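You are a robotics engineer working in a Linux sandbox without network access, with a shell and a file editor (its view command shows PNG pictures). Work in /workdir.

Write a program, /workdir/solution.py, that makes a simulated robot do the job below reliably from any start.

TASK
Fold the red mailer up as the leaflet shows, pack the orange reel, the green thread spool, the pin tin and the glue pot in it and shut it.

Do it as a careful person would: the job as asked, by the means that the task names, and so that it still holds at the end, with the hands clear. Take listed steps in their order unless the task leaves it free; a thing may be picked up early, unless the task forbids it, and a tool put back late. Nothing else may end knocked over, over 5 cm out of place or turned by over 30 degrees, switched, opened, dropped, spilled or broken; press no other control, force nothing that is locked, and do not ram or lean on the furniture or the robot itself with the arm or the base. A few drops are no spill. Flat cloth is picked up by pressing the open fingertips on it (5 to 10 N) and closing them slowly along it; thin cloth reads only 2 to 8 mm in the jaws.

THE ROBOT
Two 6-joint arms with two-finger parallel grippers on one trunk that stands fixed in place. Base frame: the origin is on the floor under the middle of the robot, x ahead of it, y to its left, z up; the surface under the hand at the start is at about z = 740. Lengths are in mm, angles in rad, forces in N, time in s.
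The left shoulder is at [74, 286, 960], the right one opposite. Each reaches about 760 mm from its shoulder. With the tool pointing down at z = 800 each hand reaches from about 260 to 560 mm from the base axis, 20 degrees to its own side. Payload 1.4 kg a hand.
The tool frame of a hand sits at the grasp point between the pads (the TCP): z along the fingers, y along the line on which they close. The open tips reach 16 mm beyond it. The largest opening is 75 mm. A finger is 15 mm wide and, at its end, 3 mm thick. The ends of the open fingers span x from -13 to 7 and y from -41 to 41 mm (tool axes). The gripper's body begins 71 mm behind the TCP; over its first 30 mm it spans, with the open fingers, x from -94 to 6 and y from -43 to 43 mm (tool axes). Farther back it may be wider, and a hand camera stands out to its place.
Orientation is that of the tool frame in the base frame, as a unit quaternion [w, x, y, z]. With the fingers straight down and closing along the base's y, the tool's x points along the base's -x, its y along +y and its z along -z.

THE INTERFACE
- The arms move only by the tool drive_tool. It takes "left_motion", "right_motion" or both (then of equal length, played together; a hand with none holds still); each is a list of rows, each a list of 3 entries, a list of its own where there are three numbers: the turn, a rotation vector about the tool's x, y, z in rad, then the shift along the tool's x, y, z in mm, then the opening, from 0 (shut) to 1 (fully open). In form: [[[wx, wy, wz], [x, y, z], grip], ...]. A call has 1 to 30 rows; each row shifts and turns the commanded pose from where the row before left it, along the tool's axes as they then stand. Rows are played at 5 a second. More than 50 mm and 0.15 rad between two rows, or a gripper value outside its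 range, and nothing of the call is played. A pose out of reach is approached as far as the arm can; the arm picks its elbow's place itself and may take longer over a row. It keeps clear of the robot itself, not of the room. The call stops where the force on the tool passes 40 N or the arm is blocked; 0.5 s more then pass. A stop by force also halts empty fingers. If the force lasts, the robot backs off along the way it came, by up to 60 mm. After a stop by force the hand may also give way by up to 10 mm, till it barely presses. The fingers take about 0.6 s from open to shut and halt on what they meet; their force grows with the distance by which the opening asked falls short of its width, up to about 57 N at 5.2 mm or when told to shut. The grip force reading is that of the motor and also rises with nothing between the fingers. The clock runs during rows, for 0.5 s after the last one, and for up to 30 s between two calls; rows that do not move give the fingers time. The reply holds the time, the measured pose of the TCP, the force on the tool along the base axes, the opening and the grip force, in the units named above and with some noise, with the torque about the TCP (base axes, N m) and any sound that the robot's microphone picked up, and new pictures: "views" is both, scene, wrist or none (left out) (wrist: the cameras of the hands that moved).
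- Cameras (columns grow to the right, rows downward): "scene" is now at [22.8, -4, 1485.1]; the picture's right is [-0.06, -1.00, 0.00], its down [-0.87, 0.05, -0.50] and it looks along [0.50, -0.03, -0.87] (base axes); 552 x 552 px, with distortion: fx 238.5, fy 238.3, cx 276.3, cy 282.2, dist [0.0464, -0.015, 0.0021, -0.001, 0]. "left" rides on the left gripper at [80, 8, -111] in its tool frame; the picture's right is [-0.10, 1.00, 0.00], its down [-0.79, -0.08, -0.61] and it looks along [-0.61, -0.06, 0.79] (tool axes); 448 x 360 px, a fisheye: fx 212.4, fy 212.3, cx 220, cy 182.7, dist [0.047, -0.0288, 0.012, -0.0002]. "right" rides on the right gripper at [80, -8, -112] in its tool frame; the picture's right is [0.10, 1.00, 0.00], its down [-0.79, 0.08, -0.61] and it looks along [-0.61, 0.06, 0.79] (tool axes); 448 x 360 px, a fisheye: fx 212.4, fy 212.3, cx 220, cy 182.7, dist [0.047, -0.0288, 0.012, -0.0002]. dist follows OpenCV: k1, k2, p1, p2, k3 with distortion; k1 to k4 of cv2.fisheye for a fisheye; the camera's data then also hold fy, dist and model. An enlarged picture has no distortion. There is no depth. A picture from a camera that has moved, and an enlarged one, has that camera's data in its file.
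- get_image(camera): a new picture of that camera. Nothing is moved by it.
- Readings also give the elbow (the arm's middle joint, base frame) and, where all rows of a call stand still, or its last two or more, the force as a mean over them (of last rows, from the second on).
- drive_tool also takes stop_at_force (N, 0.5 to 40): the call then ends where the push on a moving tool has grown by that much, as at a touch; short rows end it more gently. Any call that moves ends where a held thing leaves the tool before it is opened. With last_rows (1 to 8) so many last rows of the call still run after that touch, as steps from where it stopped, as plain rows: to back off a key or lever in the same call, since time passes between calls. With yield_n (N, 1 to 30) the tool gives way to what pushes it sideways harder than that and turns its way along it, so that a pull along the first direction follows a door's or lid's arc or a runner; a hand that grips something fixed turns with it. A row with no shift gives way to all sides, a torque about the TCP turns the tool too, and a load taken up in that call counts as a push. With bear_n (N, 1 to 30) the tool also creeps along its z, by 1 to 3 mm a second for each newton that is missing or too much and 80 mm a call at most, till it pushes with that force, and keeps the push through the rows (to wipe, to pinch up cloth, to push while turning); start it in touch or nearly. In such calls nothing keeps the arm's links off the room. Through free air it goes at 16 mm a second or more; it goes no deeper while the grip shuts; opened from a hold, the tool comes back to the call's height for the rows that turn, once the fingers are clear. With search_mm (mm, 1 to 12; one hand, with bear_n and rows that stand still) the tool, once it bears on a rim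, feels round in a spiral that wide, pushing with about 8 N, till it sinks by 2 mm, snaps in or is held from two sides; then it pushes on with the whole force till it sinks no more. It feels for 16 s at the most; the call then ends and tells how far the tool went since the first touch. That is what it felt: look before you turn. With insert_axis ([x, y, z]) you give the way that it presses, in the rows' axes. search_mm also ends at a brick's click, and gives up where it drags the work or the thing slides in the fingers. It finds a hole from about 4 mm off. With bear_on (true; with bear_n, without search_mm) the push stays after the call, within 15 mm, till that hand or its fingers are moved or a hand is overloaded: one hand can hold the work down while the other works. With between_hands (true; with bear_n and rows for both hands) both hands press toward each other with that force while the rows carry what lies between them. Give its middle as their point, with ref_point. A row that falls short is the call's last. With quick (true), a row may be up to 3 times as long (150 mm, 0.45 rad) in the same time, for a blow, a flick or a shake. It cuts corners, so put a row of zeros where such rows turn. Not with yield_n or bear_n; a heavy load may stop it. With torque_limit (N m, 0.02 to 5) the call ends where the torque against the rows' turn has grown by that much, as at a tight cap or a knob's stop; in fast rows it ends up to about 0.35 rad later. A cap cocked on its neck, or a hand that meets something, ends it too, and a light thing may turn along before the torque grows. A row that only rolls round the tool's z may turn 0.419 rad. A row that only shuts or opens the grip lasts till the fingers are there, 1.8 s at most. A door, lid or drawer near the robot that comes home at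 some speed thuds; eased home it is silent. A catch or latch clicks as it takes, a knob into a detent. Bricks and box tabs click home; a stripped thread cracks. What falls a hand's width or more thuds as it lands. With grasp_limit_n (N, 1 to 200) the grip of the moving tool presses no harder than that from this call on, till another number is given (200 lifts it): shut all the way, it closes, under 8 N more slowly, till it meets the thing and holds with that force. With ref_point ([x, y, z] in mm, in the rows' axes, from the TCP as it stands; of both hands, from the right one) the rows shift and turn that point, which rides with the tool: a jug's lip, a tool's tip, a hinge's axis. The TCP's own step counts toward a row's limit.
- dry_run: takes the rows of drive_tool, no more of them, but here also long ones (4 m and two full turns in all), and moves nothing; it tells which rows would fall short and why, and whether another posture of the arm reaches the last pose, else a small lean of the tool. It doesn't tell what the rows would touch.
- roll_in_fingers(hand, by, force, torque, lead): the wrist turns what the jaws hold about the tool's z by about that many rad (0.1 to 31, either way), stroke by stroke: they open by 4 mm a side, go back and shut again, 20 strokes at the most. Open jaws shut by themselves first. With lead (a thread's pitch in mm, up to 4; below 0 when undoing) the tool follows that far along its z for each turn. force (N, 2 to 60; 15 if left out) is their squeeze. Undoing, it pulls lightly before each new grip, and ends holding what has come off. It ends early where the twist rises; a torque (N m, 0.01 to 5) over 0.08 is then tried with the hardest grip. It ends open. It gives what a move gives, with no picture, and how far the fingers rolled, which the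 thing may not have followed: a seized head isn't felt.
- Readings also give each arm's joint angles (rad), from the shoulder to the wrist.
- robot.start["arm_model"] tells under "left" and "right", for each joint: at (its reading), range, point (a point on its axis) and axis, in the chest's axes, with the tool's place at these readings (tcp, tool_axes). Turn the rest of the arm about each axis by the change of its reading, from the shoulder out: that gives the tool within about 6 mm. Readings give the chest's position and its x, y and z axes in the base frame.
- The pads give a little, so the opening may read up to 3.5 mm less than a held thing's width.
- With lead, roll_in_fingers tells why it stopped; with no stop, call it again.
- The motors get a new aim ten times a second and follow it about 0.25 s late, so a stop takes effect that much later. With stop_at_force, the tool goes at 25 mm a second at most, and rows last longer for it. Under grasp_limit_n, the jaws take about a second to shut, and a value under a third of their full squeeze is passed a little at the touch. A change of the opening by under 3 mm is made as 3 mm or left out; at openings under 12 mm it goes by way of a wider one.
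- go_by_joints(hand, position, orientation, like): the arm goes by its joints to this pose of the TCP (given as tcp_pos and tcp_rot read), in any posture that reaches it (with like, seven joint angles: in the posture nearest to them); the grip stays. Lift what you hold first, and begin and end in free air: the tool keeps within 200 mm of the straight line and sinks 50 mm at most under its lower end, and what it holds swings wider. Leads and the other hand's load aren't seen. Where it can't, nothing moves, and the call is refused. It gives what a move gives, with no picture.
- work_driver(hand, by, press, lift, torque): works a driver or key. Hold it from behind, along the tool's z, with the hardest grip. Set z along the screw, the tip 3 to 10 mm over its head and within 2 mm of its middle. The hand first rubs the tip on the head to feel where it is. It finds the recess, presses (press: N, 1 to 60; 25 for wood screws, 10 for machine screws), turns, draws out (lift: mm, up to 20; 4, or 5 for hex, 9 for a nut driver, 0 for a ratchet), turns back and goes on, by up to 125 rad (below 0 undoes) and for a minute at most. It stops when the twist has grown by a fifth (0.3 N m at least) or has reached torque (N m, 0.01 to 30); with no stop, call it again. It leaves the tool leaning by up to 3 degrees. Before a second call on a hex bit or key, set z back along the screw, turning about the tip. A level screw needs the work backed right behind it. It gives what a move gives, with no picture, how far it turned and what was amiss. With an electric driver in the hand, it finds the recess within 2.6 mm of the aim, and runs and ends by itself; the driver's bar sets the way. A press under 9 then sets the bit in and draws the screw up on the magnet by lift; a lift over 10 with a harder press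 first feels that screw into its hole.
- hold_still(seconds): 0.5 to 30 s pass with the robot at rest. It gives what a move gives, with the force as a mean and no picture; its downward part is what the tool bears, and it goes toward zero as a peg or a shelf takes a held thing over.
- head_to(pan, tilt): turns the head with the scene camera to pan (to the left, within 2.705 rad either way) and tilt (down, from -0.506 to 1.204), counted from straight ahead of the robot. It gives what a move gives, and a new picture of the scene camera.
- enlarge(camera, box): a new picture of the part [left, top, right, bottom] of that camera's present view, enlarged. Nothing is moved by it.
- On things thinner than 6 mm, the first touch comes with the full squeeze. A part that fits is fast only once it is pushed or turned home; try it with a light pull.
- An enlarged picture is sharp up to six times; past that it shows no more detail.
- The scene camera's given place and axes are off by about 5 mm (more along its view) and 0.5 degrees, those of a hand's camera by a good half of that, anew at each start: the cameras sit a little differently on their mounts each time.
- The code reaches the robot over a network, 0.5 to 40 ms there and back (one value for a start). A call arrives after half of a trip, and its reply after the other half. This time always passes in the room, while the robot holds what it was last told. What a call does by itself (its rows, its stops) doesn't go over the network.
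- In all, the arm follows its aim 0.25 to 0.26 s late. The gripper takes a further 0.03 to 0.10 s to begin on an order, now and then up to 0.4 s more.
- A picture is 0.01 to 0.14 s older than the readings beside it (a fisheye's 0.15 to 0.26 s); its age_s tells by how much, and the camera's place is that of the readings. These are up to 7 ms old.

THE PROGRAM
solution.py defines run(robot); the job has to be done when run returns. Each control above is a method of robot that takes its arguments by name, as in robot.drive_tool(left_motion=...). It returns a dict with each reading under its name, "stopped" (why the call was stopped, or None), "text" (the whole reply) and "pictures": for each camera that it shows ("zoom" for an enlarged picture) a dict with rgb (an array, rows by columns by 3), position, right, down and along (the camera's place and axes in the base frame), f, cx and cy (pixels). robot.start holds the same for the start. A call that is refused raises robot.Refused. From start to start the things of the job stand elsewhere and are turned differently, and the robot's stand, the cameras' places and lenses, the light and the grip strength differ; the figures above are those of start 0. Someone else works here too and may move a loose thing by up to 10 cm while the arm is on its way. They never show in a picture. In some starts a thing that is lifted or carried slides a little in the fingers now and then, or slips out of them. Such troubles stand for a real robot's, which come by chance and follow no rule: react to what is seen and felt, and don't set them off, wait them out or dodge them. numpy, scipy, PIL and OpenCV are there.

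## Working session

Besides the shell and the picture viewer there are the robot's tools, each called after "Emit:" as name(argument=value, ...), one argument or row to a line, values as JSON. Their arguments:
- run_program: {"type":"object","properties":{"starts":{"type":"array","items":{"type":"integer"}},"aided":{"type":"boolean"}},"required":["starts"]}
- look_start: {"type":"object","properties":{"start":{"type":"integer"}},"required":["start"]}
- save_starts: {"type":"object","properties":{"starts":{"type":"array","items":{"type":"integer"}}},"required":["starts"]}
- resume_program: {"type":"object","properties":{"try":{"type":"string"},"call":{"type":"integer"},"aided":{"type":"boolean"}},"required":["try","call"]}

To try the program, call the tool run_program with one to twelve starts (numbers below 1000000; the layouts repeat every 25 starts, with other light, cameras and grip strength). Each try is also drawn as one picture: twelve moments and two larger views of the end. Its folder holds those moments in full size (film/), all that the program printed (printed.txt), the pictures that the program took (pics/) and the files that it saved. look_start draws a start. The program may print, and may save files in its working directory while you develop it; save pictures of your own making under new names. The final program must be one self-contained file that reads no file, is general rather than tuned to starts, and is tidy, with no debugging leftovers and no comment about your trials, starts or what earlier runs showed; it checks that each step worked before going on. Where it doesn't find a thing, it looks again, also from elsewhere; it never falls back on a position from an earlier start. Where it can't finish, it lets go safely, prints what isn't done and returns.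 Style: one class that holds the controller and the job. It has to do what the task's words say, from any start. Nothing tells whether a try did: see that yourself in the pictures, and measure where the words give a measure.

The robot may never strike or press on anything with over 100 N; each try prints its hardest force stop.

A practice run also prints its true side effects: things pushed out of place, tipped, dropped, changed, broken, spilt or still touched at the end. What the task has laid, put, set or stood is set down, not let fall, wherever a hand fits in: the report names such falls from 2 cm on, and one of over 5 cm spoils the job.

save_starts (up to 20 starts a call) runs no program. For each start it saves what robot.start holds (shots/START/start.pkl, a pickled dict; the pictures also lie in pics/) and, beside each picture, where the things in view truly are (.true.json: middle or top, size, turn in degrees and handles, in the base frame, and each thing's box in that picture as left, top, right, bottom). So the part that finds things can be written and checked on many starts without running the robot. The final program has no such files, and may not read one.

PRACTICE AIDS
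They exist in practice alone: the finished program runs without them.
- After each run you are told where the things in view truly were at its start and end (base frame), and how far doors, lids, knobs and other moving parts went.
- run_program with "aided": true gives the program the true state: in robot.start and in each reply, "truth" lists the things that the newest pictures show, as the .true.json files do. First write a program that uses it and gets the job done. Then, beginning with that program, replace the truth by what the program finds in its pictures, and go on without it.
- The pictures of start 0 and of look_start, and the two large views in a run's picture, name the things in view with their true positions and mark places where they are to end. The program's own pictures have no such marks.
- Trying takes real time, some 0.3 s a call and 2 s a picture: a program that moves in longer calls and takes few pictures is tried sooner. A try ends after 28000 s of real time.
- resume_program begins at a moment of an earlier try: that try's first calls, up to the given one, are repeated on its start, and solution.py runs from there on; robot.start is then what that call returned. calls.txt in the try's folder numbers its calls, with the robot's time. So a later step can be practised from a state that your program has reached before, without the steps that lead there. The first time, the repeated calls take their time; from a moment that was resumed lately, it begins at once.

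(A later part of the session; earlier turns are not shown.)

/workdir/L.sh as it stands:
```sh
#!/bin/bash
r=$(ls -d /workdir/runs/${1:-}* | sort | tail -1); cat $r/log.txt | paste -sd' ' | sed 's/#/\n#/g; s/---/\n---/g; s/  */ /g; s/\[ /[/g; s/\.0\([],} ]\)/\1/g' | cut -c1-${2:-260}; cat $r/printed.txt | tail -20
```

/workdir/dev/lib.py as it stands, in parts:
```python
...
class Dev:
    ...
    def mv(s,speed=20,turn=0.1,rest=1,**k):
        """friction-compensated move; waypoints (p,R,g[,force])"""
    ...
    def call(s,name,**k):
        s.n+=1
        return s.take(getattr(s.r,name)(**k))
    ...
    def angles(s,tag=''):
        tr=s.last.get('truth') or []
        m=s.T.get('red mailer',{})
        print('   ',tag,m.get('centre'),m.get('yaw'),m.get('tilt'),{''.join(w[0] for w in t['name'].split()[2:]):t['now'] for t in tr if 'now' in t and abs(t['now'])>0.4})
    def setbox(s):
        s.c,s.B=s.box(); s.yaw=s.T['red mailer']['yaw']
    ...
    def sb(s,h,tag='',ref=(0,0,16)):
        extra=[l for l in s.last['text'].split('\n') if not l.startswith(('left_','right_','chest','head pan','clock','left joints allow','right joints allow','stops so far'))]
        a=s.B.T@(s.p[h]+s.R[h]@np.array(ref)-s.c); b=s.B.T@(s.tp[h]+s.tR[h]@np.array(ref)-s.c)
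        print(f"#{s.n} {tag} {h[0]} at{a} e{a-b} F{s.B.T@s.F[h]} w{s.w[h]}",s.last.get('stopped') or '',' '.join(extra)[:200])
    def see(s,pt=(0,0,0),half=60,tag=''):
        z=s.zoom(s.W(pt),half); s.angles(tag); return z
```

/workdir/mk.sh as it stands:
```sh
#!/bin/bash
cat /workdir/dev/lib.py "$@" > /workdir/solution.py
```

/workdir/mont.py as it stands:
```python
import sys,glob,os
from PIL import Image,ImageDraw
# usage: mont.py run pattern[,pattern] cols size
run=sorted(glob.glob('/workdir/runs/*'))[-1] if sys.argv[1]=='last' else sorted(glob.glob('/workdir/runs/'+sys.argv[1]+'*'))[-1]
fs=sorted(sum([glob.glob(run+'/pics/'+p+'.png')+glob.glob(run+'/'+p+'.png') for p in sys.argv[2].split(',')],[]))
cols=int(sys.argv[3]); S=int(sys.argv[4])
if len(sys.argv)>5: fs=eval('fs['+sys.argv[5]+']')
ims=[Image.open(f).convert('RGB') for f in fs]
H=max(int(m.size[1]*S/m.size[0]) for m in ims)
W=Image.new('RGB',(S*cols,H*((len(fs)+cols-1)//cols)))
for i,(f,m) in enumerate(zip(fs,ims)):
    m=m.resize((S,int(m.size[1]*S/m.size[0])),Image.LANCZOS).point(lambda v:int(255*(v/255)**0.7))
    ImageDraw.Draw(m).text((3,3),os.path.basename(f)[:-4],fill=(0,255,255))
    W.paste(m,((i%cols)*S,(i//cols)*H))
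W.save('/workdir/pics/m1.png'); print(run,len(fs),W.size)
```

View /workdir/pics/m1.png

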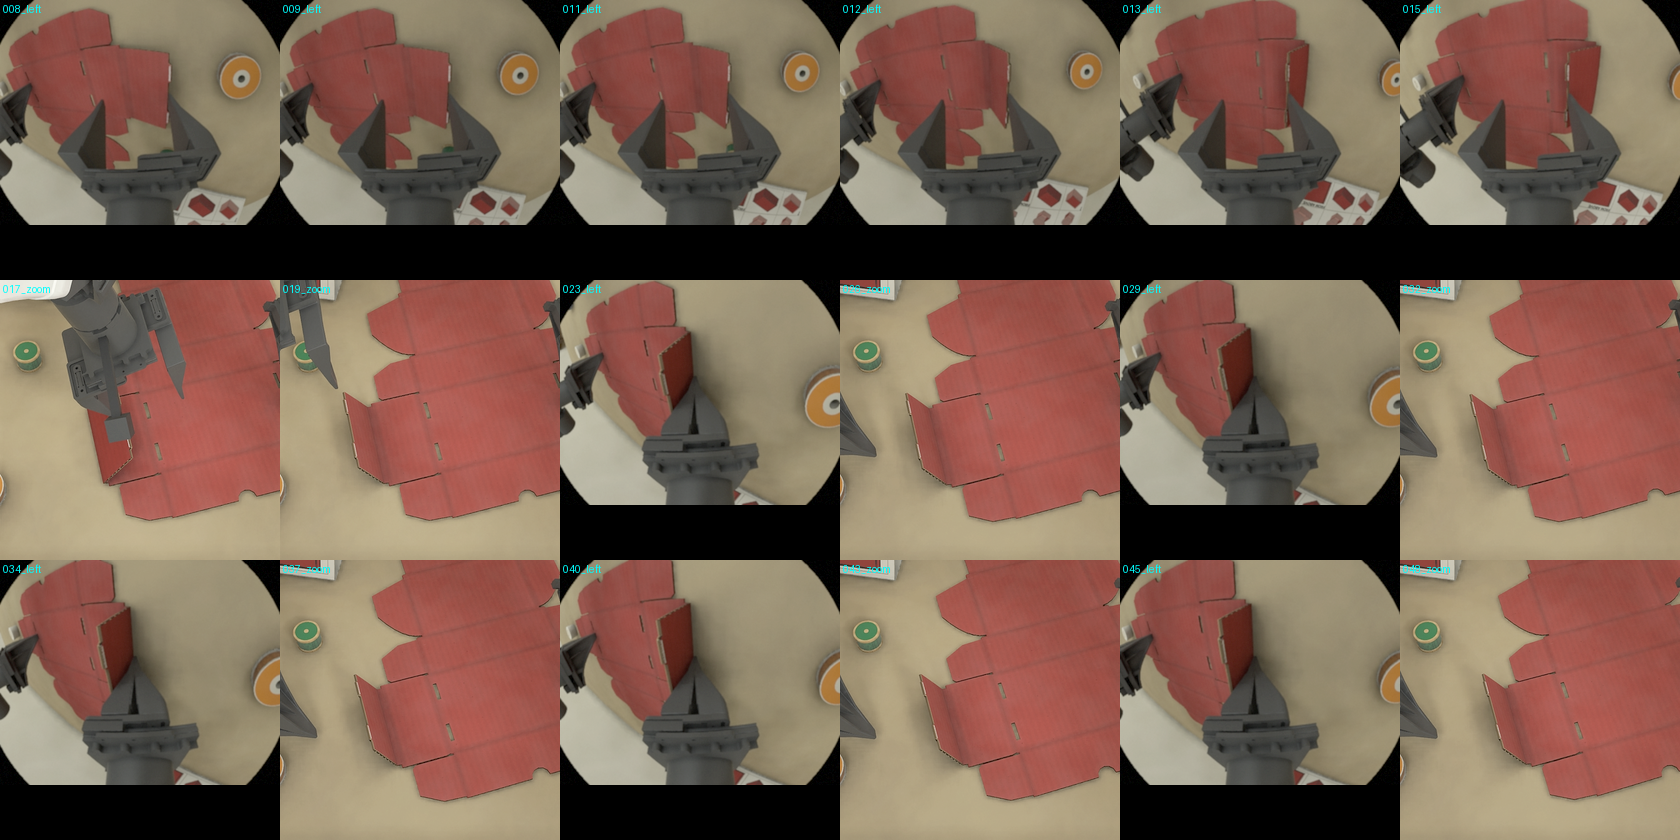

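```bash
cd /workdir; cat > dev/e8.py <<'E'
def run(robot):
    d=Dev(robot); d.setbox(); P=d.pose
    d.call('head_to',pan=0,tilt=1.0)
    w=75; ref=(0,w/2,16); tilt=15
    L=lambda x,z,F=(0,0,0),w=75:P((x,0,z),0,tilt,-90,w,(0,w/2,16),F)
    H=lambda z,F=(0,0,0):P((60,0,z),180,30,90,0,F=F)
    d.mv(right=H(80),left=L(-240,60))
    d.mv(right=H(14),left=L(-227,12),speed=15)
    d.mv(right=[H(3),H(3,(0,0,-14))],left=L(-227,0),speed=4);d.sb('right');d.sb('left',ref=ref)
    arc=lambda a,r=122:(-93-r*np.cos(np.radians(a)),r*np.sin(np.radians(a)))
    def stp(*a,speed=4):
        d.mv(left=list(a),speed=speed,views='wrist');d.sb('left',ref=(0,d.w['left']/2,16));d.angles()
    stp(L(-217,0,(4,0,-1)),L(-217,0,(7,0,-1)),L(-217,4,(6,0,0)),L(*arc(5),(6,0,0)),L(*arc(15),(6,0,0)),speed=3)
    stp(L(-200,38,(5,0,0)),L(-185,42,(4,0,0)),L(-165,45,(3,0,0)),L(-155,45,(1,0,0)))
    stp(L(-135,40,(0,0,0)))
    stp(L(-120,28,(0,0,-1)))
    stp(L(-112,15,(0,0,-2)))
    stp(L(-110,8,(0,0,-5)))
    stp(L(-110,8,(0,0,-12)))
    d.see((-100,0,30),40)
    d.mv(left=[L(-125,40),L(-190,80)],speed=8);d.see((-100,0,30),40,'released')
    tilt=0
    d.mv(left=[L(-193,90),L(-193,40)],speed=8)
    stp(L(-157,40,(0,0,0),0),L(-157,40,(0,0,0),0),L(-157,40,(0,0,0),0),speed=10)
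    for a in (15,30,50,70,90):
        x,z=arc(a,63); stp(L(x,z+40,(0,0,1),0))
    d.see((-100,0,30),40)
    stp(L(x-20,z+40,(0,0,0),40),speed=10)
    d.mv(left=[L(x-20,z+100,(0,0,0),40),L(-240,200)],speed=10);d.see((-100,0,30),40,'released')
    d.call('head_to',pan=0,tilt=-0.4)
E
./mk.sh dev/e8.py
```

```text
(no output)
```

Emit:
run_program(
  starts=[24],
  aided=true,
)

```text
start 24: the program ran to its end; ended at 53 s after 27 calls; force stops 0; side effects: kit box is still touched; picture: runs/013_start24/film.png
truly, at the start (base frame, mm): red mailer middle [441.0, -41.0, 741.0], turned -75.0 degrees; orange reel middle [335.0, 239.0, 748.0], turned -17.0 degrees; red mailer inside top [445.0, -40.0, 743.0], turned -75.0 degrees; green thread spool middle [521.0, 208.0, 753.0], turned -32.0 degrees; pin tin middle [342.0, -353.0, 748.0], turned -68.0 degrees; glue pot middle [505.0, -315.0, 753.0], turned -179.0 degrees; red mailer left inner wall middle [391.0, 140.0, 741.0], turned to 0.0 degrees (shut 90.0, open 0.0); leaflet middle [750.0, 379.0, 873.0], turned -99.0 degrees; red mailer right front ear middle [390.0, -174.0, 741.0], turned to -0.0 degrees (shut 90.0, open 0.0); red mailer left wall top middle [400.0, 109.0, 741.0], turned to 0.0 degrees (shut 90.0, open 0.0); red mailer right inner wall middle [491.0, -223.0, 741.0], turned to 0.0 degrees (shut 90.0, open 0.0)
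truly, at the end (base frame, mm): red mailer middle [441.0, -41.0, 741.0], turned -74.0 degrees; orange reel middle [335.0, 239.0, 748.0], turned -17.0 degrees; red mailer inside top [445.0, -40.0, 743.0], turned -74.0 degrees; green thread spool middle [521.0, 208.0, 753.0], turned -32.0 degrees; glue pot middle [505.0, -315.0, 753.0], turned -179.0 degrees; red mailer right outer wall middle [474.0, -159.0, 742.0], turned to 0.2 degrees (shut 90.0, open 0.0); red mailer right wall top middle [483.0, -191.0, 742.0], turned to -0.0 degrees (shut 90.0, open 0.0); red mailer right front ear middle [390.0, -174.0, 742.0], turned to 0.2 degrees (shut 90.0, open 0.0); red mailer right back ear middle [553.0, -129.0, 742.0], turned to 0.2 degrees (shut 90.0, open 0.0); red mailer front wall middle [358.0, -64.0, 742.0], turned to 0.0 degrees (shut 90.0, open 0.0); red mailer back wall middle [524.0, -18.0, 742.0], turned to 0.0 degrees (shut 90.0, open 0.0); red mailer right inner wall middle [492.0, -222.0, 742.0], turned to -0.0 degrees (shut 90.0, open 0.0); red mailer left inner wall middle [403.0, 97.0, 808.0], turned to 52.8 degrees (shut 90.0, open 0.0); red mailer right lid wing middle [634.0, -95.0, 742.0], turned to 0.1 degrees (shut 90.0, open 0.0); red mailer left wall top middle [402.0, 98.0, 777.0], turned to 11.1 degrees (shut 90.0, open 0.0); red mailer left outer wall middle [409.0, 73.0, 758.0], turned to 34.1 degrees (shut 90.0, open 0.0)
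truly, parts that move: red mailer left inner wall turns from 90 (shut) to 0 (open) degrees: 0 at the start, 0 to 154.4 on the way, 52.8 at the end; red mailer right front ear turns from 90 (shut) to 0 (open) degrees: -0 at the start, -0 to 0.2 on the way, 0.2 at the end; red mailer left wall top turns from 90 (shut) to 0 (open) degrees: 0 at the start, 0 to 25.8 on the way, 11.1 at the end; red mailer right inner wall turns from 90 (shut) to 0 (open) degrees: 0 at the start, 0 to 0 on the way, -0 at the end; red mailer right outer wall turns from 90 (shut) to 0 (open) degrees: -0 at the start, -0 to 0.2 on the way, 0.2 at the end; red mailer left outer wall turns from 90 (shut) to 0 (open) degrees: -0 at the start, -0.1 to 75.2 on the way, 34.1 at the end; red mailer right wall top turns from 90 (shut) to 0 (open) degrees: 0 at the start, 0 to 0 on the way, -0 at the end; red mailer right back ear turns from 90 (shut) to 0 (open) degrees: 0 at the start, 0 to 0.2 on the way, 0.2 at the end
```

```bash
cd /workdir; ./L.sh;  python3 mont.py last '*zoom,*left' 6 280 2:20
```

```text
#4 r at[58.5 -4.5 5.8] e[-1.5 -4.5 2.8] F[0.9 -5.4 18.1] w0 
#4 l at[-227. 1.9 3.5] e[0. 1.9 3.5] F[0.5 2.7 7.4] w74.9 
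#5 l at[-210.4 1.1 29.9] e[0.5 1.1 -1.7] F[-6.8 -0. -3.4] w75 [441, -41, 741] -75 0 {'liw': 7.1, 'lwt': 7.6, 'low': 4.9} 
#6 l at[-173.6 1.4 60.7] e[-18.6 1.4 15.7] F[-8.8 -5.2 9.4] w75 [441, -41, 741] -75 0 {'liw': 60.5, 'lwt': 13.6} 
#7 l at[-129.6 2.2 55.5] e[5.3 2.2 15.5] F[-3.6 -5.6 6.9] w74.9 [441, -41, 741] -75 0 {'liw': 110.3, 'lwt': 11.2} 
#8 l at[-119.8 0.9 30.6] e[0.2 0.9 2.6] F[-6.2 -5.7 2.4] w75 [441, -41, 741] -75 0 {'liw': 136.5, 'lwt': 14.2} 
#9 l at[-114.7 0.6 15.4] e[-2.7 0.6 0.4] F[-6.7 -6.2 4.4] w75 [441, -41, 741] -75 0 {'liw': 154.4, 'lwt': 17.6} 
#10 l at[-113. 0.5 10.4] e[-3. 0.5 2.4] F[-7.6 -6.4 7.8] w75 [441, -41, 741] -75 0 {'liw': 154.2, 'lwt': 25.8} 
#11 l at[-114.7 1. 9.8] e[-4.8 1. 1.8] F[-3.8 -5.4 15.5] w74.9 [441, -41, 741] -75 0 {'liw': 154.2, 'lwt': 25.8} [441, -41, 741] -75 0 {'liw': 154.2, 'lwt': 25.8} released [441, -41, 741] -75 0 {'liw': 88.6, 'lwt': 11.1, 'low': 0.6} 
#17 l at[-161.4 3.9 42.2] e[-3.3 3.9 2.2] F[4.1 4.1 -1.1] w2.1 [441, -41, 741] -75 0 {'liw': 83.9, 'lwt': 6.9} 
#18 l at[-159.7 1. 51.3] e[-4.8 1. -5. ] F[-0.8 1.5 -4.5] w2.1 [441, -41, 741] -75 0 {'liw': 76.6, 'lwt': 7.3, 'low': 7.3} 
#19 l at[-155.7 1.7 64.2] e[-7.1 1.7 -7.3] F[-0.9 0.5 -5.6] w2.1 [441, -41, 741] -75 0 {'liw': 65.8, 'lwt': 7.4, 'low': 18.7} 
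#20 l at[-144.3 0.7 84.1] e[-9.8 0.7 -4.1] F[-6.9 -5.6 -3.7] w2.1 [441, -41, 742] -74 0 {'liw': 46, 'lwt': 7.4, 'low': 38.6} 
#21 l at[-126.7 1.6 99. ] e[-11.1 1.6 -0.2] F[-8.7 -6.5 -2.9] w2.1 [441, -41, 741] -74 0 {'liw': 26.1, 'lwt': 7.2, 'low': 58.9} 
#22 l at[-108.5 1.6 105.9] e[-14.5 1.6 2.9] F[-10. -7.4 -1.2] w2.1 [441, -41, 741] -74 0 {'liw': 10.5, 'lwt': 7.1, 'low': 75.2} [441, -41, 741] -74 0 {'liw': 10.5, 'lwt': 7.1, 'low': 75.2} 
#24 l at[-123. 0. 107.7] e[-9.9 0. 4.7] F[-6.6 -6.8 0.6] w40.2 [441, -41, 741] -74 0 {'liw': 52.8, 'lwt': 11.1, 'low': 34.1} released [441, -41, 741] -74 0 {'liw': 52.8, 'lwt': 11.1}
/workdir/runs/013_start24 17 (1680, 840)
```

View /workdir/pics/m1.png

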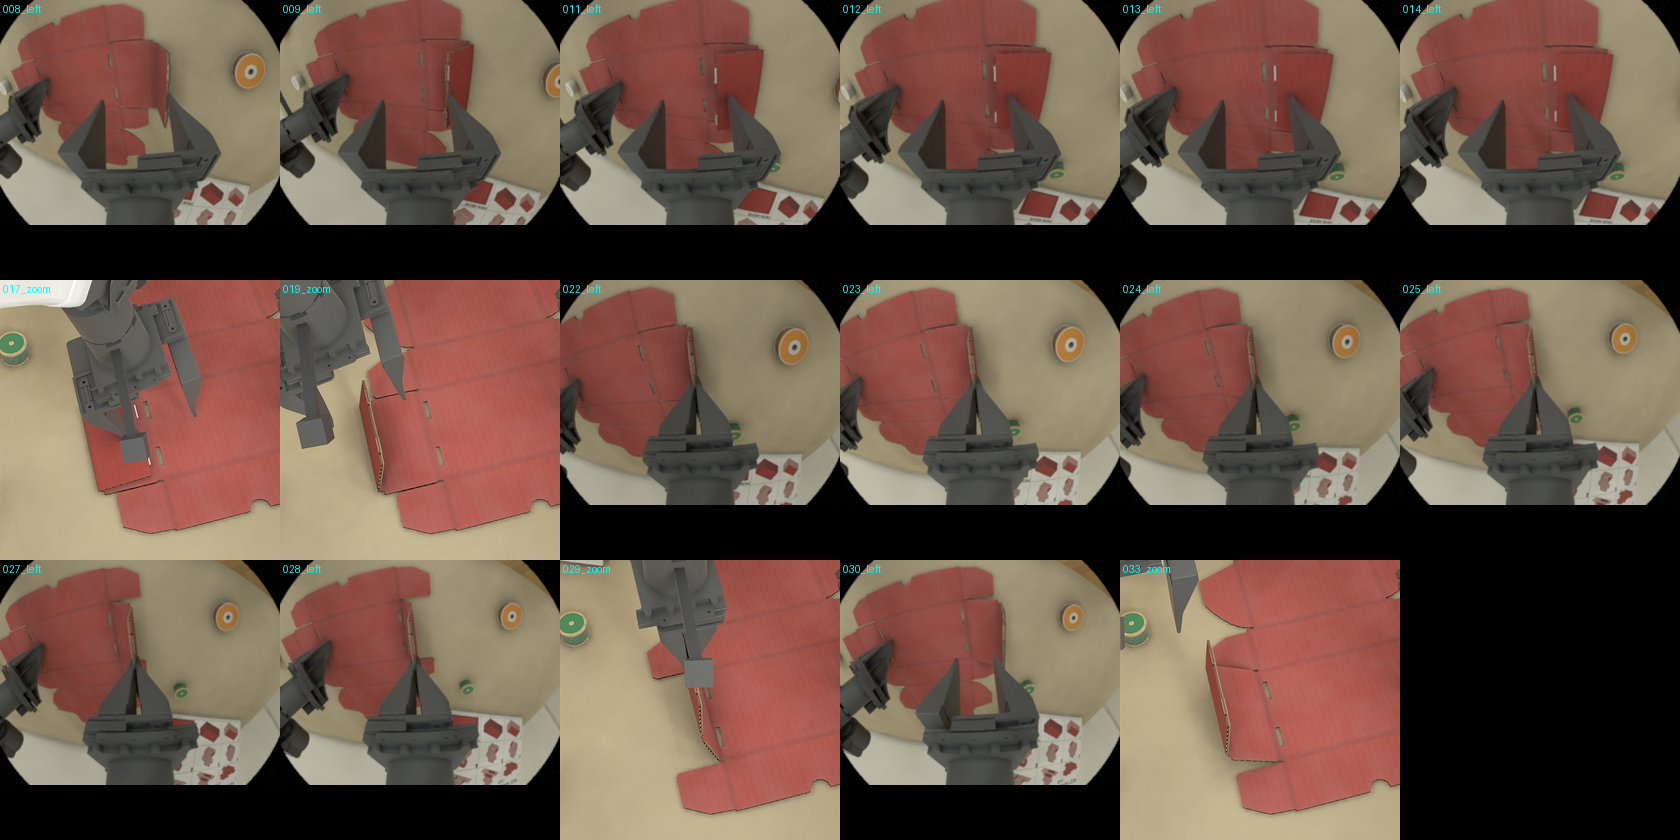

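```bash
cd /workdir; ls; ls dev; cat dev/lib.py
```

```text
L.sh
dev
geo.py
mk.sh
mont.py
pics
runs
shots
solution.py
start0
a2.py
a3.py
a4.py
cal.pkl
e1.py
e2.py
e3.py
e4.py
e5.py
e6.py
e7.py
e8.py
kin.py
lib.py
rect.py
vis.py
import numpy as np, json, pickle, cv2
from PIL import Image
from scipy.spatial.transform import Rotation as Rot
np.set_printoptions(precision=1,suppress=True,linewidth=200)
HANDS=('left','right')
def unit(v):
    v=np.asarray(v,float); return v/np.linalg.norm(v)
def rv(v): return Rot.from_rotvec(np.asarray(v,float)).as_matrix()
def Rz(deg): return rv([0,0,np.radians(deg)])
def frame(z,x):
    z=unit(z); x=np.asarray(x,float); x=unit(x-z*(x@z)); return np.stack([x,np.cross(z,x),z],1)
def tool(head,tilt,roll=0):
    """fingers point down, leaning by tilt (deg) toward heading head (deg); roll about the fingers"""
    return Rz(head)@rv([0,-np.radians(tilt),0])@np.diag([-1.,1,-1])@Rz(roll)
def q2R(q): return Rot.from_quat([q[1],q[2],q[3],q[0]]).as_matrix()
def R2q(R):
    x,y,z,w=Rot.from_matrix(R).as_quat(); return [float(w),float(x),float(y),float(z)]
def ang(A,B): return Rot.from_matrix(A.T@B).as_rotvec()

Q0=np.array([0,0,np.pi/2,0,np.pi/2,0])
LO=np.array([-2.583,-1.536,0.035,-1.536,0.035,-2.059]);HI=np.array([3.019,2.059,3.054,1.536,3.107,2.059])
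def chain(h):
    s=1 if h=='left' else -1
    P=np.array([[60,300*s,919],[80,300*s,960],[80,300*s,1224],[325,300*s,1284],[399,300*s,1323.5],[434.3,300*s,1284]],float)
    A=np.array([[0,0,-s],[0,1,0],[0,1,0],[0,1,0],[0,0,s],[-s,0,0]],float)
    return P,A,np.array([565.3,300*s,1240.]),np.array([[0,0,1],[0,1,0],[-1,0,0.]])
CH={h:chain(h) for h in HANDS}
def rod(a,t):
    K=np.array([[0,-a[2],a[1]],[a[2],0,-a[0]],[-a[1],a[0],0]]); return np.eye(3)+np.sin(t)*K+(1-np.cos(t))*K@K
def fk(h,q,full=False):
    P,A,tp,tR=CH[h]; R=np.eye(3);t=np.zeros(3);ps=[];As=[]
    for j in range(6):
        ps.append(R@P[j]+t);As.append(R@A[j])
        Rj=rod(A[j],q[j]-Q0[j]); t=t+R@(P[j]-Rj@P[j]);R=R@Rj
    p=R@tp+t
    if not full: return p,R@tR
    ps=np.array(ps);As=np.array(As)
    return p,R@tR,np.vstack([np.cross(As,p-ps).T,As.T]),ps
def ik(h,p,R,q,it=30):
    q=np.array(q,float)
    for i in range(it):
        p0,R0,J,_=fk(h,q,True)
        e=np.r_[p-p0,200*Rot.from_matrix(R@R0.T).as_rotvec()]; J[3:]*=200
        if np.abs(e).max()<0.01: break
        dq=np.linalg.solve(J.T@J+np.eye(6)*10,J.T@e); dq*=min(1,0.4/np.abs(dq).max())
        q=np.clip(q+dq,LO,HI)
    return q,np.linalg.norm(e)
def q6(q): return np.delete(np.asarray(q,float),2)
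LAGP=np.array([7,19,12,25,21,15])/1000.;LAGM=np.array([-6,-28,-23,-21,-22,-15])/1000.
KP=np.array([80,80,80,10,10,10.])
DELTA={'left':np.radians([1.0,-2.1,2.2,-2.5,1.85,-3.95]),'right':np.radians([0.8,-1.4,1.4,-1.7,0.4,-2.45])}
_log=open('log.txt','w') if 'NOLOG' not in globals() else None
def print(*a,**k):
    import builtins
    builtins.print(*a,**k,file=_log,flush=True)
class Dev:
    def __init__(s,robot):
        s.r=robot; s.rp={};s.rR={};s.p={};s.R={};s.F={};s.q={};s.w={}; s.T={}; s.n=0
        s.take(robot.start)
        s.cp={h:s.rp[h].copy() for h in HANDS}; s.cR={h:s.rR[h].copy() for h in HANDS}
        s.g={h:s.w[h]/75 if s.w[h]>3 else 0 for h in HANDS}
        s.qd={h:s.q[h]+DELTA[h] for h in HANDS}; s.off={h:np.zeros(6) for h in HANDS}; s.tp={h:s.p[h].copy() for h in HANDS}; s.tR={h:s.R[h].copy() for h in HANDS}; s.push={h:np.zeros(3) for h in HANDS}
    def mv(s,speed=20,turn=0.1,rest=1,**k):
        """friction-compensated move; waypoints (p,R,g[,force])"""
        ways={h:k.pop(h) for h in HANDS if h in k}
        ways={h:([w] if isinstance(w,tuple) else list(w)) for h,w in ways.items()}
        m=max(len(w) for w in ways.values()); counts=[1]*m; full={}
        for h,w in ways.items():
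            w+= [(None,None,None)]*(m-len(w)); p,R,g,F=s.tp[h],s.tR[h],s.g[h],s.push[h]; full[h]=[(p,R,g,F)]
            for i,x in enumerate(w):
                p1=p if x[0] is None else np.asarray(x[0],float); R1=R if x[1] is None else x[1]; g=g if x[2] is None else x[2]; F=np.asarray(x[3],float) if len(x)>3 else F
                counts[i]=max(counts[i],int(np.ceil(np.linalg.norm(p1-p)/speed-1e-6)),int(np.ceil(np.linalg.norm(ang(R,R1))/turn-1e-6)),int(np.ceil(np.linalg.norm(F-full[h][-1][3])*2.5/speed-1e-6))); p,R=p1,R1
                full[h].append((p,R,g,F))
        W={}
        for h,w in full.items():
            W[h]=[]; q=s.qd[h]; off=s.off[h]; ref=q.copy(); worst=0
            for a,b,n in zip(w,w[1:],counts):
                for i in range(1,n+1):
                    t=i/n; q,e=ik(h,a[0]+(b[0]-a[0])*t,a[1]@rv(ang(a[1],b[1])*t),q); worst=max(worst,e)
                    up=q-ref>0.002; dn=q-ref<-0.002; off=np.where(up,LAGP,np.where(dn,LAGM,off)); ref=np.where(up|dn,q,ref)
                    F=a[3]+(b[3]-a[3])*t; dq=fk(h,q,True)[2][:3].T@F/1000/KP
                    W[h].append((*fk(h,np.clip(q-DELTA[h]+off+dq,LO+.01,HI-.01)),b[2]))
            W[h]+=[(None,None,None)]*rest
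            if worst>1: print('   IK miss',h,round(worst,1),np.round(q,2).tolist())
            s.qd[h]=q;s.off[h]=off;s.tp[h],s.tR[h],_,s.push[h]=w[-1]
        return s.go(speed=49,turn=0.148,**W,**k)
    def st(s,h,tag=''):
        extra=[l for l in s.last['text'].split('\n') if not l.startswith(('left_','right_','chest','head pan','clock','left joints allow','right joints allow','stops so far'))]
        print(f"#{s.n} {tag} {h[0]} p{s.p[h]} e{s.p[h]-s.tp[h]} a{np.degrees(ang(s.tR[h],s.R[h]))} F{s.F[h]} w{s.w[h]}",s.last.get('stopped') or '',' '.join(extra)[:200])
    def take(s,r):
        s.last=r
        for h in HANDS:
            if h+'_tcp_pos' in r:
                s.rp[h]=np.array(r[h+'_tcp_pos']); s.rR[h]=q2R(r[h+'_tcp_rot']); s.p[h],s.R[h]=fk(h,q6(r[h+'_joint angles'])+DELTA[h]); s.F[h]=np.array(r[h+'_contact_force'])
                s.q[h]=q6(r[h+'_joint angles']); s.w[h]=r[h+'_opening']
        for t in r.get('truth') or []: s.T[t['name']]=t
        return r
    def call(s,name,**k):
        s.n+=1
        return s.take(getattr(s.r,name)(**k))
    def show(s,h,tag=''):
        extra=[l for l in s.last['text'].split('\n') if not l.startswith(('left_','right_','chest','head pan','clock','left joints allow','right joints allow','stops so far'))]
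        print(f"#{s.n} {tag} {h} p{s.p[h]} e{s.p[h]-s.cp[h]} a{np.degrees(ang(s.cR[h],s.R[h]))} F{s.F[h]} w{s.w[h]}",s.last.get('stopped') or '',' '.join(extra)[:200])
    def joints(s,h,p,R):
        r=s.call('go_by_joints',hand=h,position=[float(v) for v in p],orientation=R2q(R))
        s.cp[h]=np.array(p,float);s.cR[h]=R; return r
    def rows(s,h,way,counts):
        p,R,g=s.cp[h],s.cR[h],s.g[h]; out=[]
        for (p1,R1,g1),n in zip(way,counts):
            p1=p if p1 is None else np.asarray(p1,float); R1=R if R1 is None else R1; g=g if g1 is None else g1
            w=ang(R,R1)/n; d=(p1-p)/n
            for i in range(n):
                out.append([w.tolist(),(R.T@d).tolist(),float(g)]); R=R@rv(w)
            p=p1
        return out,p,R,g
    def go(s,speed=25,turn=0.12,**k):
        """left/right = list of (p,R,g) waypoints"""
        ways={h:k.pop(h) for h in HANDS if h in k}
        ways={h:([w] if isinstance(w,tuple) else w) for h,w in ways.items()}
        m=max(len(w) for w in ways.values()); counts=[1]*m
        for h,w in ways.items():
            w+= [(None,None,None)]*(m-len(w))
            p,R=s.cp[h],s.cR[h]
            for i,(p1,R1,_) in enumerate(w):
                p1=p if p1 is None else np.asarray(p1,float); R1=R if R1 is None else R1
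                counts[i]=max(counts[i],int(np.ceil(np.linalg.norm(p1-p)/speed-1e-6)),int(np.ceil(np.linalg.norm(ang(R,R1))/turn-1e-6))); p,R=p1,R1
        rows={}
        for h,w in ways.items(): rows[h],s.cp[h],s.cR[h],s.g[h]=s.rows(h,w,counts)
        N=sum(counts); views=k.pop('views',None)
        for i in range(0,N,30):
            kk=dict(k)
            if views and i+30>=N: kk['views']=views
            r=s.call('drive_tool',**{h+'_motion':rows[h][i:i+30] for h in rows},**kk)
            if r['stopped']: print('!! STOP',s.n,r['stopped'],r['text'][-300:]); break
        return r
    def sync(s,h):
        s.cp[h]=s.rp[h].copy(); s.cR[h]=s.rR[h].copy()
    def project(s,c,P):
        d=np.asarray(P,float)-c['position']; X=np.stack([d@c['right'],d@c['down'],d@c['along']],-1).reshape(-1,1,3)
        K=np.array([[c['f'],0,c['cx']],[0,c.get('fy',c['f']),c['cy']],[0,0,1]])
        if c.get('model')=='fisheye': return cv2.fisheye.projectPoints(X,np.zeros(3),np.zeros(3),K,np.array(c['dist']))[0].reshape(-1,2)
        return cv2.projectPoints(X,np.zeros(3),np.zeros(3),K,np.array(c.get('dist',np.zeros(5)),float))[0].reshape(-1,2)
    def zoom(s,P,half=50,cam='scene'):
        if not hasattr(s,'scam'): s.scam=s.call('get_image',camera='scene')['pictures']['scene']
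        u,v=s.project(s.scam,[P])[0]
        return s.call('enlarge',camera=cam,box=[int(u-half),int(v-half),int(u+half),int(v+half)])['pictures']['zoom']
    def box(s):
        m=s.T['red mailer']; c=np.array(m['centre']); c[2]=740
        return c,Rz(m['yaw'])
    def angles(s,tag=''):
        tr=s.last.get('truth') or []
        m=s.T.get('red mailer',{})
        print('   ',tag,m.get('centre'),m.get('yaw'),m.get('tilt'),{''.join(w[0] for w in t['name'].split()[2:]):t['now'] for t in tr if 'now' in t and abs(t['now'])>0.4})
    def setbox(s):
        s.c,s.B=s.box(); s.yaw=s.T['red mailer']['yaw']
    def W(s,p): return s.c+s.B@np.asarray(p,float)
    def pose(s,pt,head,tilt,roll=0,w=0,ref=(0,0,16),F=(0,0,0)):
        R=tool(s.yaw+head,tilt,roll); return (s.W(pt)-R@np.asarray(ref,float),R,w/75,s.B@np.asarray(F,float))
    def sb(s,h,tag='',ref=(0,0,16)):
        extra=[l for l in s.last['text'].split('\n') if not l.startswith(('left_','right_','chest','head pan','clock','left joints allow','right joints allow','stops so far'))]
        a=s.B.T@(s.p[h]+s.R[h]@np.array(ref)-s.c); b=s.B.T@(s.tp[h]+s.tR[h]@np.array(ref)-s.c)
        print(f"#{s.n} {tag} {h[0]} at{a} e{a-b} F{s.B.T@s.F[h]} w{s.w[h]}",s.last.get('stopped') or '',' '.join(extra)[:200])
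    def see(s,pt=(0,0,0),half=60,tag=''):
        z=s.zoom(s.W(pt),half); s.angles(tag); return z
```

```bash
cd /workdir; cat dev/e8.py; cat dev/vis.py; cat mk.sh L.sh mont.py; ls runs* tries* 2>/dev/null | head -30
```

```text
def run(robot):
    d=Dev(robot); d.setbox(); P=d.pose
    d.call('head_to',pan=0,tilt=1.0)
    w=75; ref=(0,w/2,16); tilt=15
    L=lambda x,z,F=(0,0,0),w=75:P((x,0,z),0,tilt,-90,w,(0,w/2,16),F)
    H=lambda z,F=(0,0,0):P((60,0,z),180,30,90,0,F=F)
    d.mv(right=H(80),left=L(-240,60))
    d.mv(right=H(14),left=L(-227,12),speed=15)
    d.mv(right=[H(3),H(3,(0,0,-14))],left=L(-227,0),speed=4);d.sb('right');d.sb('left',ref=ref)
    arc=lambda a,r=122:(-93-r*np.cos(np.radians(a)),r*np.sin(np.radians(a)))
    def stp(*a,speed=4):
        d.mv(left=list(a),speed=speed,views='wrist');d.sb('left',ref=(0,d.w['left']/2,16));d.angles()
    stp(L(-217,0,(4,0,-1)),L(-217,0,(7,0,-1)),L(-217,4,(6,0,0)),L(*arc(5),(6,0,0)),L(*arc(15),(6,0,0)),speed=3)
    stp(L(-200,38,(5,0,0)),L(-185,42,(4,0,0)),L(-165,45,(3,0,0)),L(-155,45,(1,0,0)))
    stp(L(-135,40,(0,0,0)))
    stp(L(-120,28,(0,0,-1)))
    stp(L(-112,15,(0,0,-2)))
    stp(L(-110,8,(0,0,-5)))
    stp(L(-110,8,(0,0,-12)))
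    d.see((-100,0,30),40)
    d.mv(left=[L(-125,40),L(-190,80)],speed=8);d.see((-100,0,30),40,'released')
    tilt=0
    d.mv(left=[L(-193,90),L(-193,40)],speed=8)
    stp(L(-157,40,(0,0,0),0),L(-157,40,(0,0,0),0),L(-157,40,(0,0,0),0),speed=10)
    for a in (15,30,50,70,90):
        x,z=arc(a,63); stp(L(x,z+40,(0,0,1),0))
    d.see((-100,0,30),40)
    stp(L(x-20,z+40,(0,0,0),40),speed=10)
    d.mv(left=[L(x-20,z+100,(0,0,0),40),L(-240,200)],speed=10);d.see((-100,0,30),40,'released')
    d.call('head_to',pan=0,tilt=-0.4)
HALF=[(0,-104),(7.8,-107),(11,-115),(90.5,-115),(90.5,-112.5),(118,-111),(142.5,-96),(142.5,-62),(140,-58),(153,-57.5),(153,-54),(217,-51),(217,51),(153,54),(153,58),(140,58),(142.5,63),(142.5,98),(118,112),(90.5,113),(84,116),(100,124),(116,140),(126,156),(132,167),(132,201),(82,219),(82,225),(76.5,225),(76.5,260),(74.1,269),(67.5,275.6),(58.5,278),(0,278)]
OUT=np.array(HALF+[(-x,y) for x,y in HALF[-2:0:-1]],float)
def samples(poly,step=4,minlen=12):
    P=[];N=[];I=[]
    for i,(a,b) in enumerate(zip(poly,np.roll(poly,-1,0))):
        L=np.linalg.norm(b-a)
        if L<minlen: continue
        t=(b-a)/L
        for u in np.linspace(3,L-3,max(2,int(L/step))): P.append(a+t*u);N.append([t[1],-t[0]]);I.append(i)
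    return np.array(P),np.array(N),np.array(I)
def proj(c,P,dp=np.zeros(6)):
    A=np.stack([c['right'],c['down'],c['along']],1); u,_,vt=np.linalg.svd(A); A=rv(dp[3:])@u@vt
    X=(np.asarray(P,float)-c['position']-dp[:3])@A
    fy=c.get('fy',c['f'])
    if c.get('model')=='fisheye':
        r=np.hypot(X[...,0],X[...,1])+1e-9; th=np.arctan2(r,X[...,2]); k=c['dist']; t2=th*th
        s=th*(1+t2*(k[0]+t2*(k[1]+t2*(k[2]+t2*k[3]))))/r; x,y=X[...,0]*s,X[...,1]*s
    else:
        z=np.maximum(X[...,2],1); x,y=X[...,0]/z,X[...,1]/z
        if 'dist' in c:
            k=c['dist'];r2=x*x+y*y;s=1+r2*(k[0]+r2*(k[1]+r2*k[4]))
            x,y=x*s+2*k[2]*x*y+k[3]*(r2+2*x*x),y*s+k[2]*(r2+2*y*y)+2*k[3]*x*y
    return np.stack([c['cx']+c['f']*x,c['cy']+fy*y],-1)
def redness(rgb):
    f=cv2.GaussianBlur(rgb.astype('f4'),(0,0),0.7)
    return (f[...,0]-f[...,1])/(f[...,0]+f[...,1]+8), f
def samp(im,uv):
    return cv2.remap(im,uv[...,0].astype('f4'),uv[...,1].astype('f4'),cv2.INTER_LINEAR,borderValue=0)
def fitcam(c,P,N,dp=None,sig=(10,10,10,.1,.1,.1),reach=(24,16,10,6,4,3,3)):
    from scipy.optimize import least_squares
    dp=np.zeros(6) if dp is None else dp
    red,f=redness(c['rgb']); m=red>0.28; G=f[...,1].copy(); gr=np.median(G[m]); H,W=red.shape
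    for rr in reach:
        uv=proj(c,P,dp); n=proj(c,P+N,dp)-uv; t=proj(c,P+np.cross(N,[0,0,1]),dp)-uv; t/=np.linalg.norm(t,axis=1)[:,None]
        n-=t*(n*t).sum(1)[:,None]; n/=np.linalg.norm(n,axis=1)[:,None]
        s=np.arange(-rr-4,rr+4.01,0.5); U=uv[:,None]+s[None,:,None]*n[:,None]
        a=samp(red,U); g=samp(G,U)
        ok=(a[:,:-8]>0.28)&(a[:,8:]<0.2)&(g[:,8:]>1.6*gr)
        grad=np.where(ok,g[:,5:-3]-g[:,3:-5],0)*np.exp(-0.5*(s[4:-4]/rr)**2)
        j=grad.argmax(1); good=grad.max(1)>0
        wgt=np.maximum(g[:,5:-3]-g[:,3:-5],0)**2*(np.abs(np.arange(grad.shape[1])[None]-j[:,None])<=3)+1e-9
        obs=uv+((wgt*s[4:-4]).sum(1)/wgt.sum(1))[:,None]*n
        fun=lambda x:np.r_[((proj(c,P[good],x)-obs[good])*n[good]).sum(1),x/np.array(sig)]
        dp=least_squares(fun,dp,loss='soft_l1',f_scale=max(0.5,rr/8),x_scale=np.array(sig)).x
    res=fun(dp)[:-6]
    return dp,res,good,obs
#!/bin/bash
cat /workdir/dev/lib.py "$@" > /workdir/solution.py
#!/bin/bash
r=$(ls -d /workdir/runs/${1:-}* | sort | tail -1); cat $r/log.txt | paste -sd' ' | sed 's/#/\n#/g; s/---/\n---/g; s/  */ /g; s/\[ /[/g; s/\.0\([],} ]\)/\1/g' | cut -c1-${2:-260}; cat $r/printed.txt | tail -20
import sys,glob,os
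from PIL import Image,ImageDraw
# usage: mont.py run pattern[,pattern] cols size
run=sorted(glob.glob('/workdir/runs/*'))[-1] if sys.argv[1]=='last' else sorted(glob.glob('/workdir/runs/'+sys.argv[1]+'*'))[-1]
fs=sorted(sum([glob.glob(run+'/pics/'+p+'.png')+glob.glob(run+'/'+p+'.png') for p in sys.argv[2].split(',')],[]))
cols=int(sys.argv[3]); S=int(sys.argv[4])
if len(sys.argv)>5: fs=eval('fs['+sys.argv[5]+']')
ims=[Image.open(f).convert('RGB') for f in fs]
H=max(int(m.size[1]*S/m.size[0]) for m in ims)
W=Image.new('RGB',(S*cols,H*((len(fs)+cols-1)//cols)))
for i,(f,m) in enumerate(zip(fs,ims)):
    m=m.resize((S,int(m.size[1]*S/m.size[0])),Image.LANCZOS).point(lambda v:int(255*(v/255)**0.7))
    ImageDraw.Draw(m).text((3,3),os.path.basename(f)[:-4],fill=(0,255,255))
    W.paste(m,((i%cols)*S,(i//cols)*H))
W.save('/workdir/pics/m1.png'); print(run,len(fs),W.size)
runs:
003_start24
004_start24
005_start17
005_start24
006_start24
006_start49
007_start24
008_start24
009_start24
010_start24
011_start24
012_start24
013_start24
```

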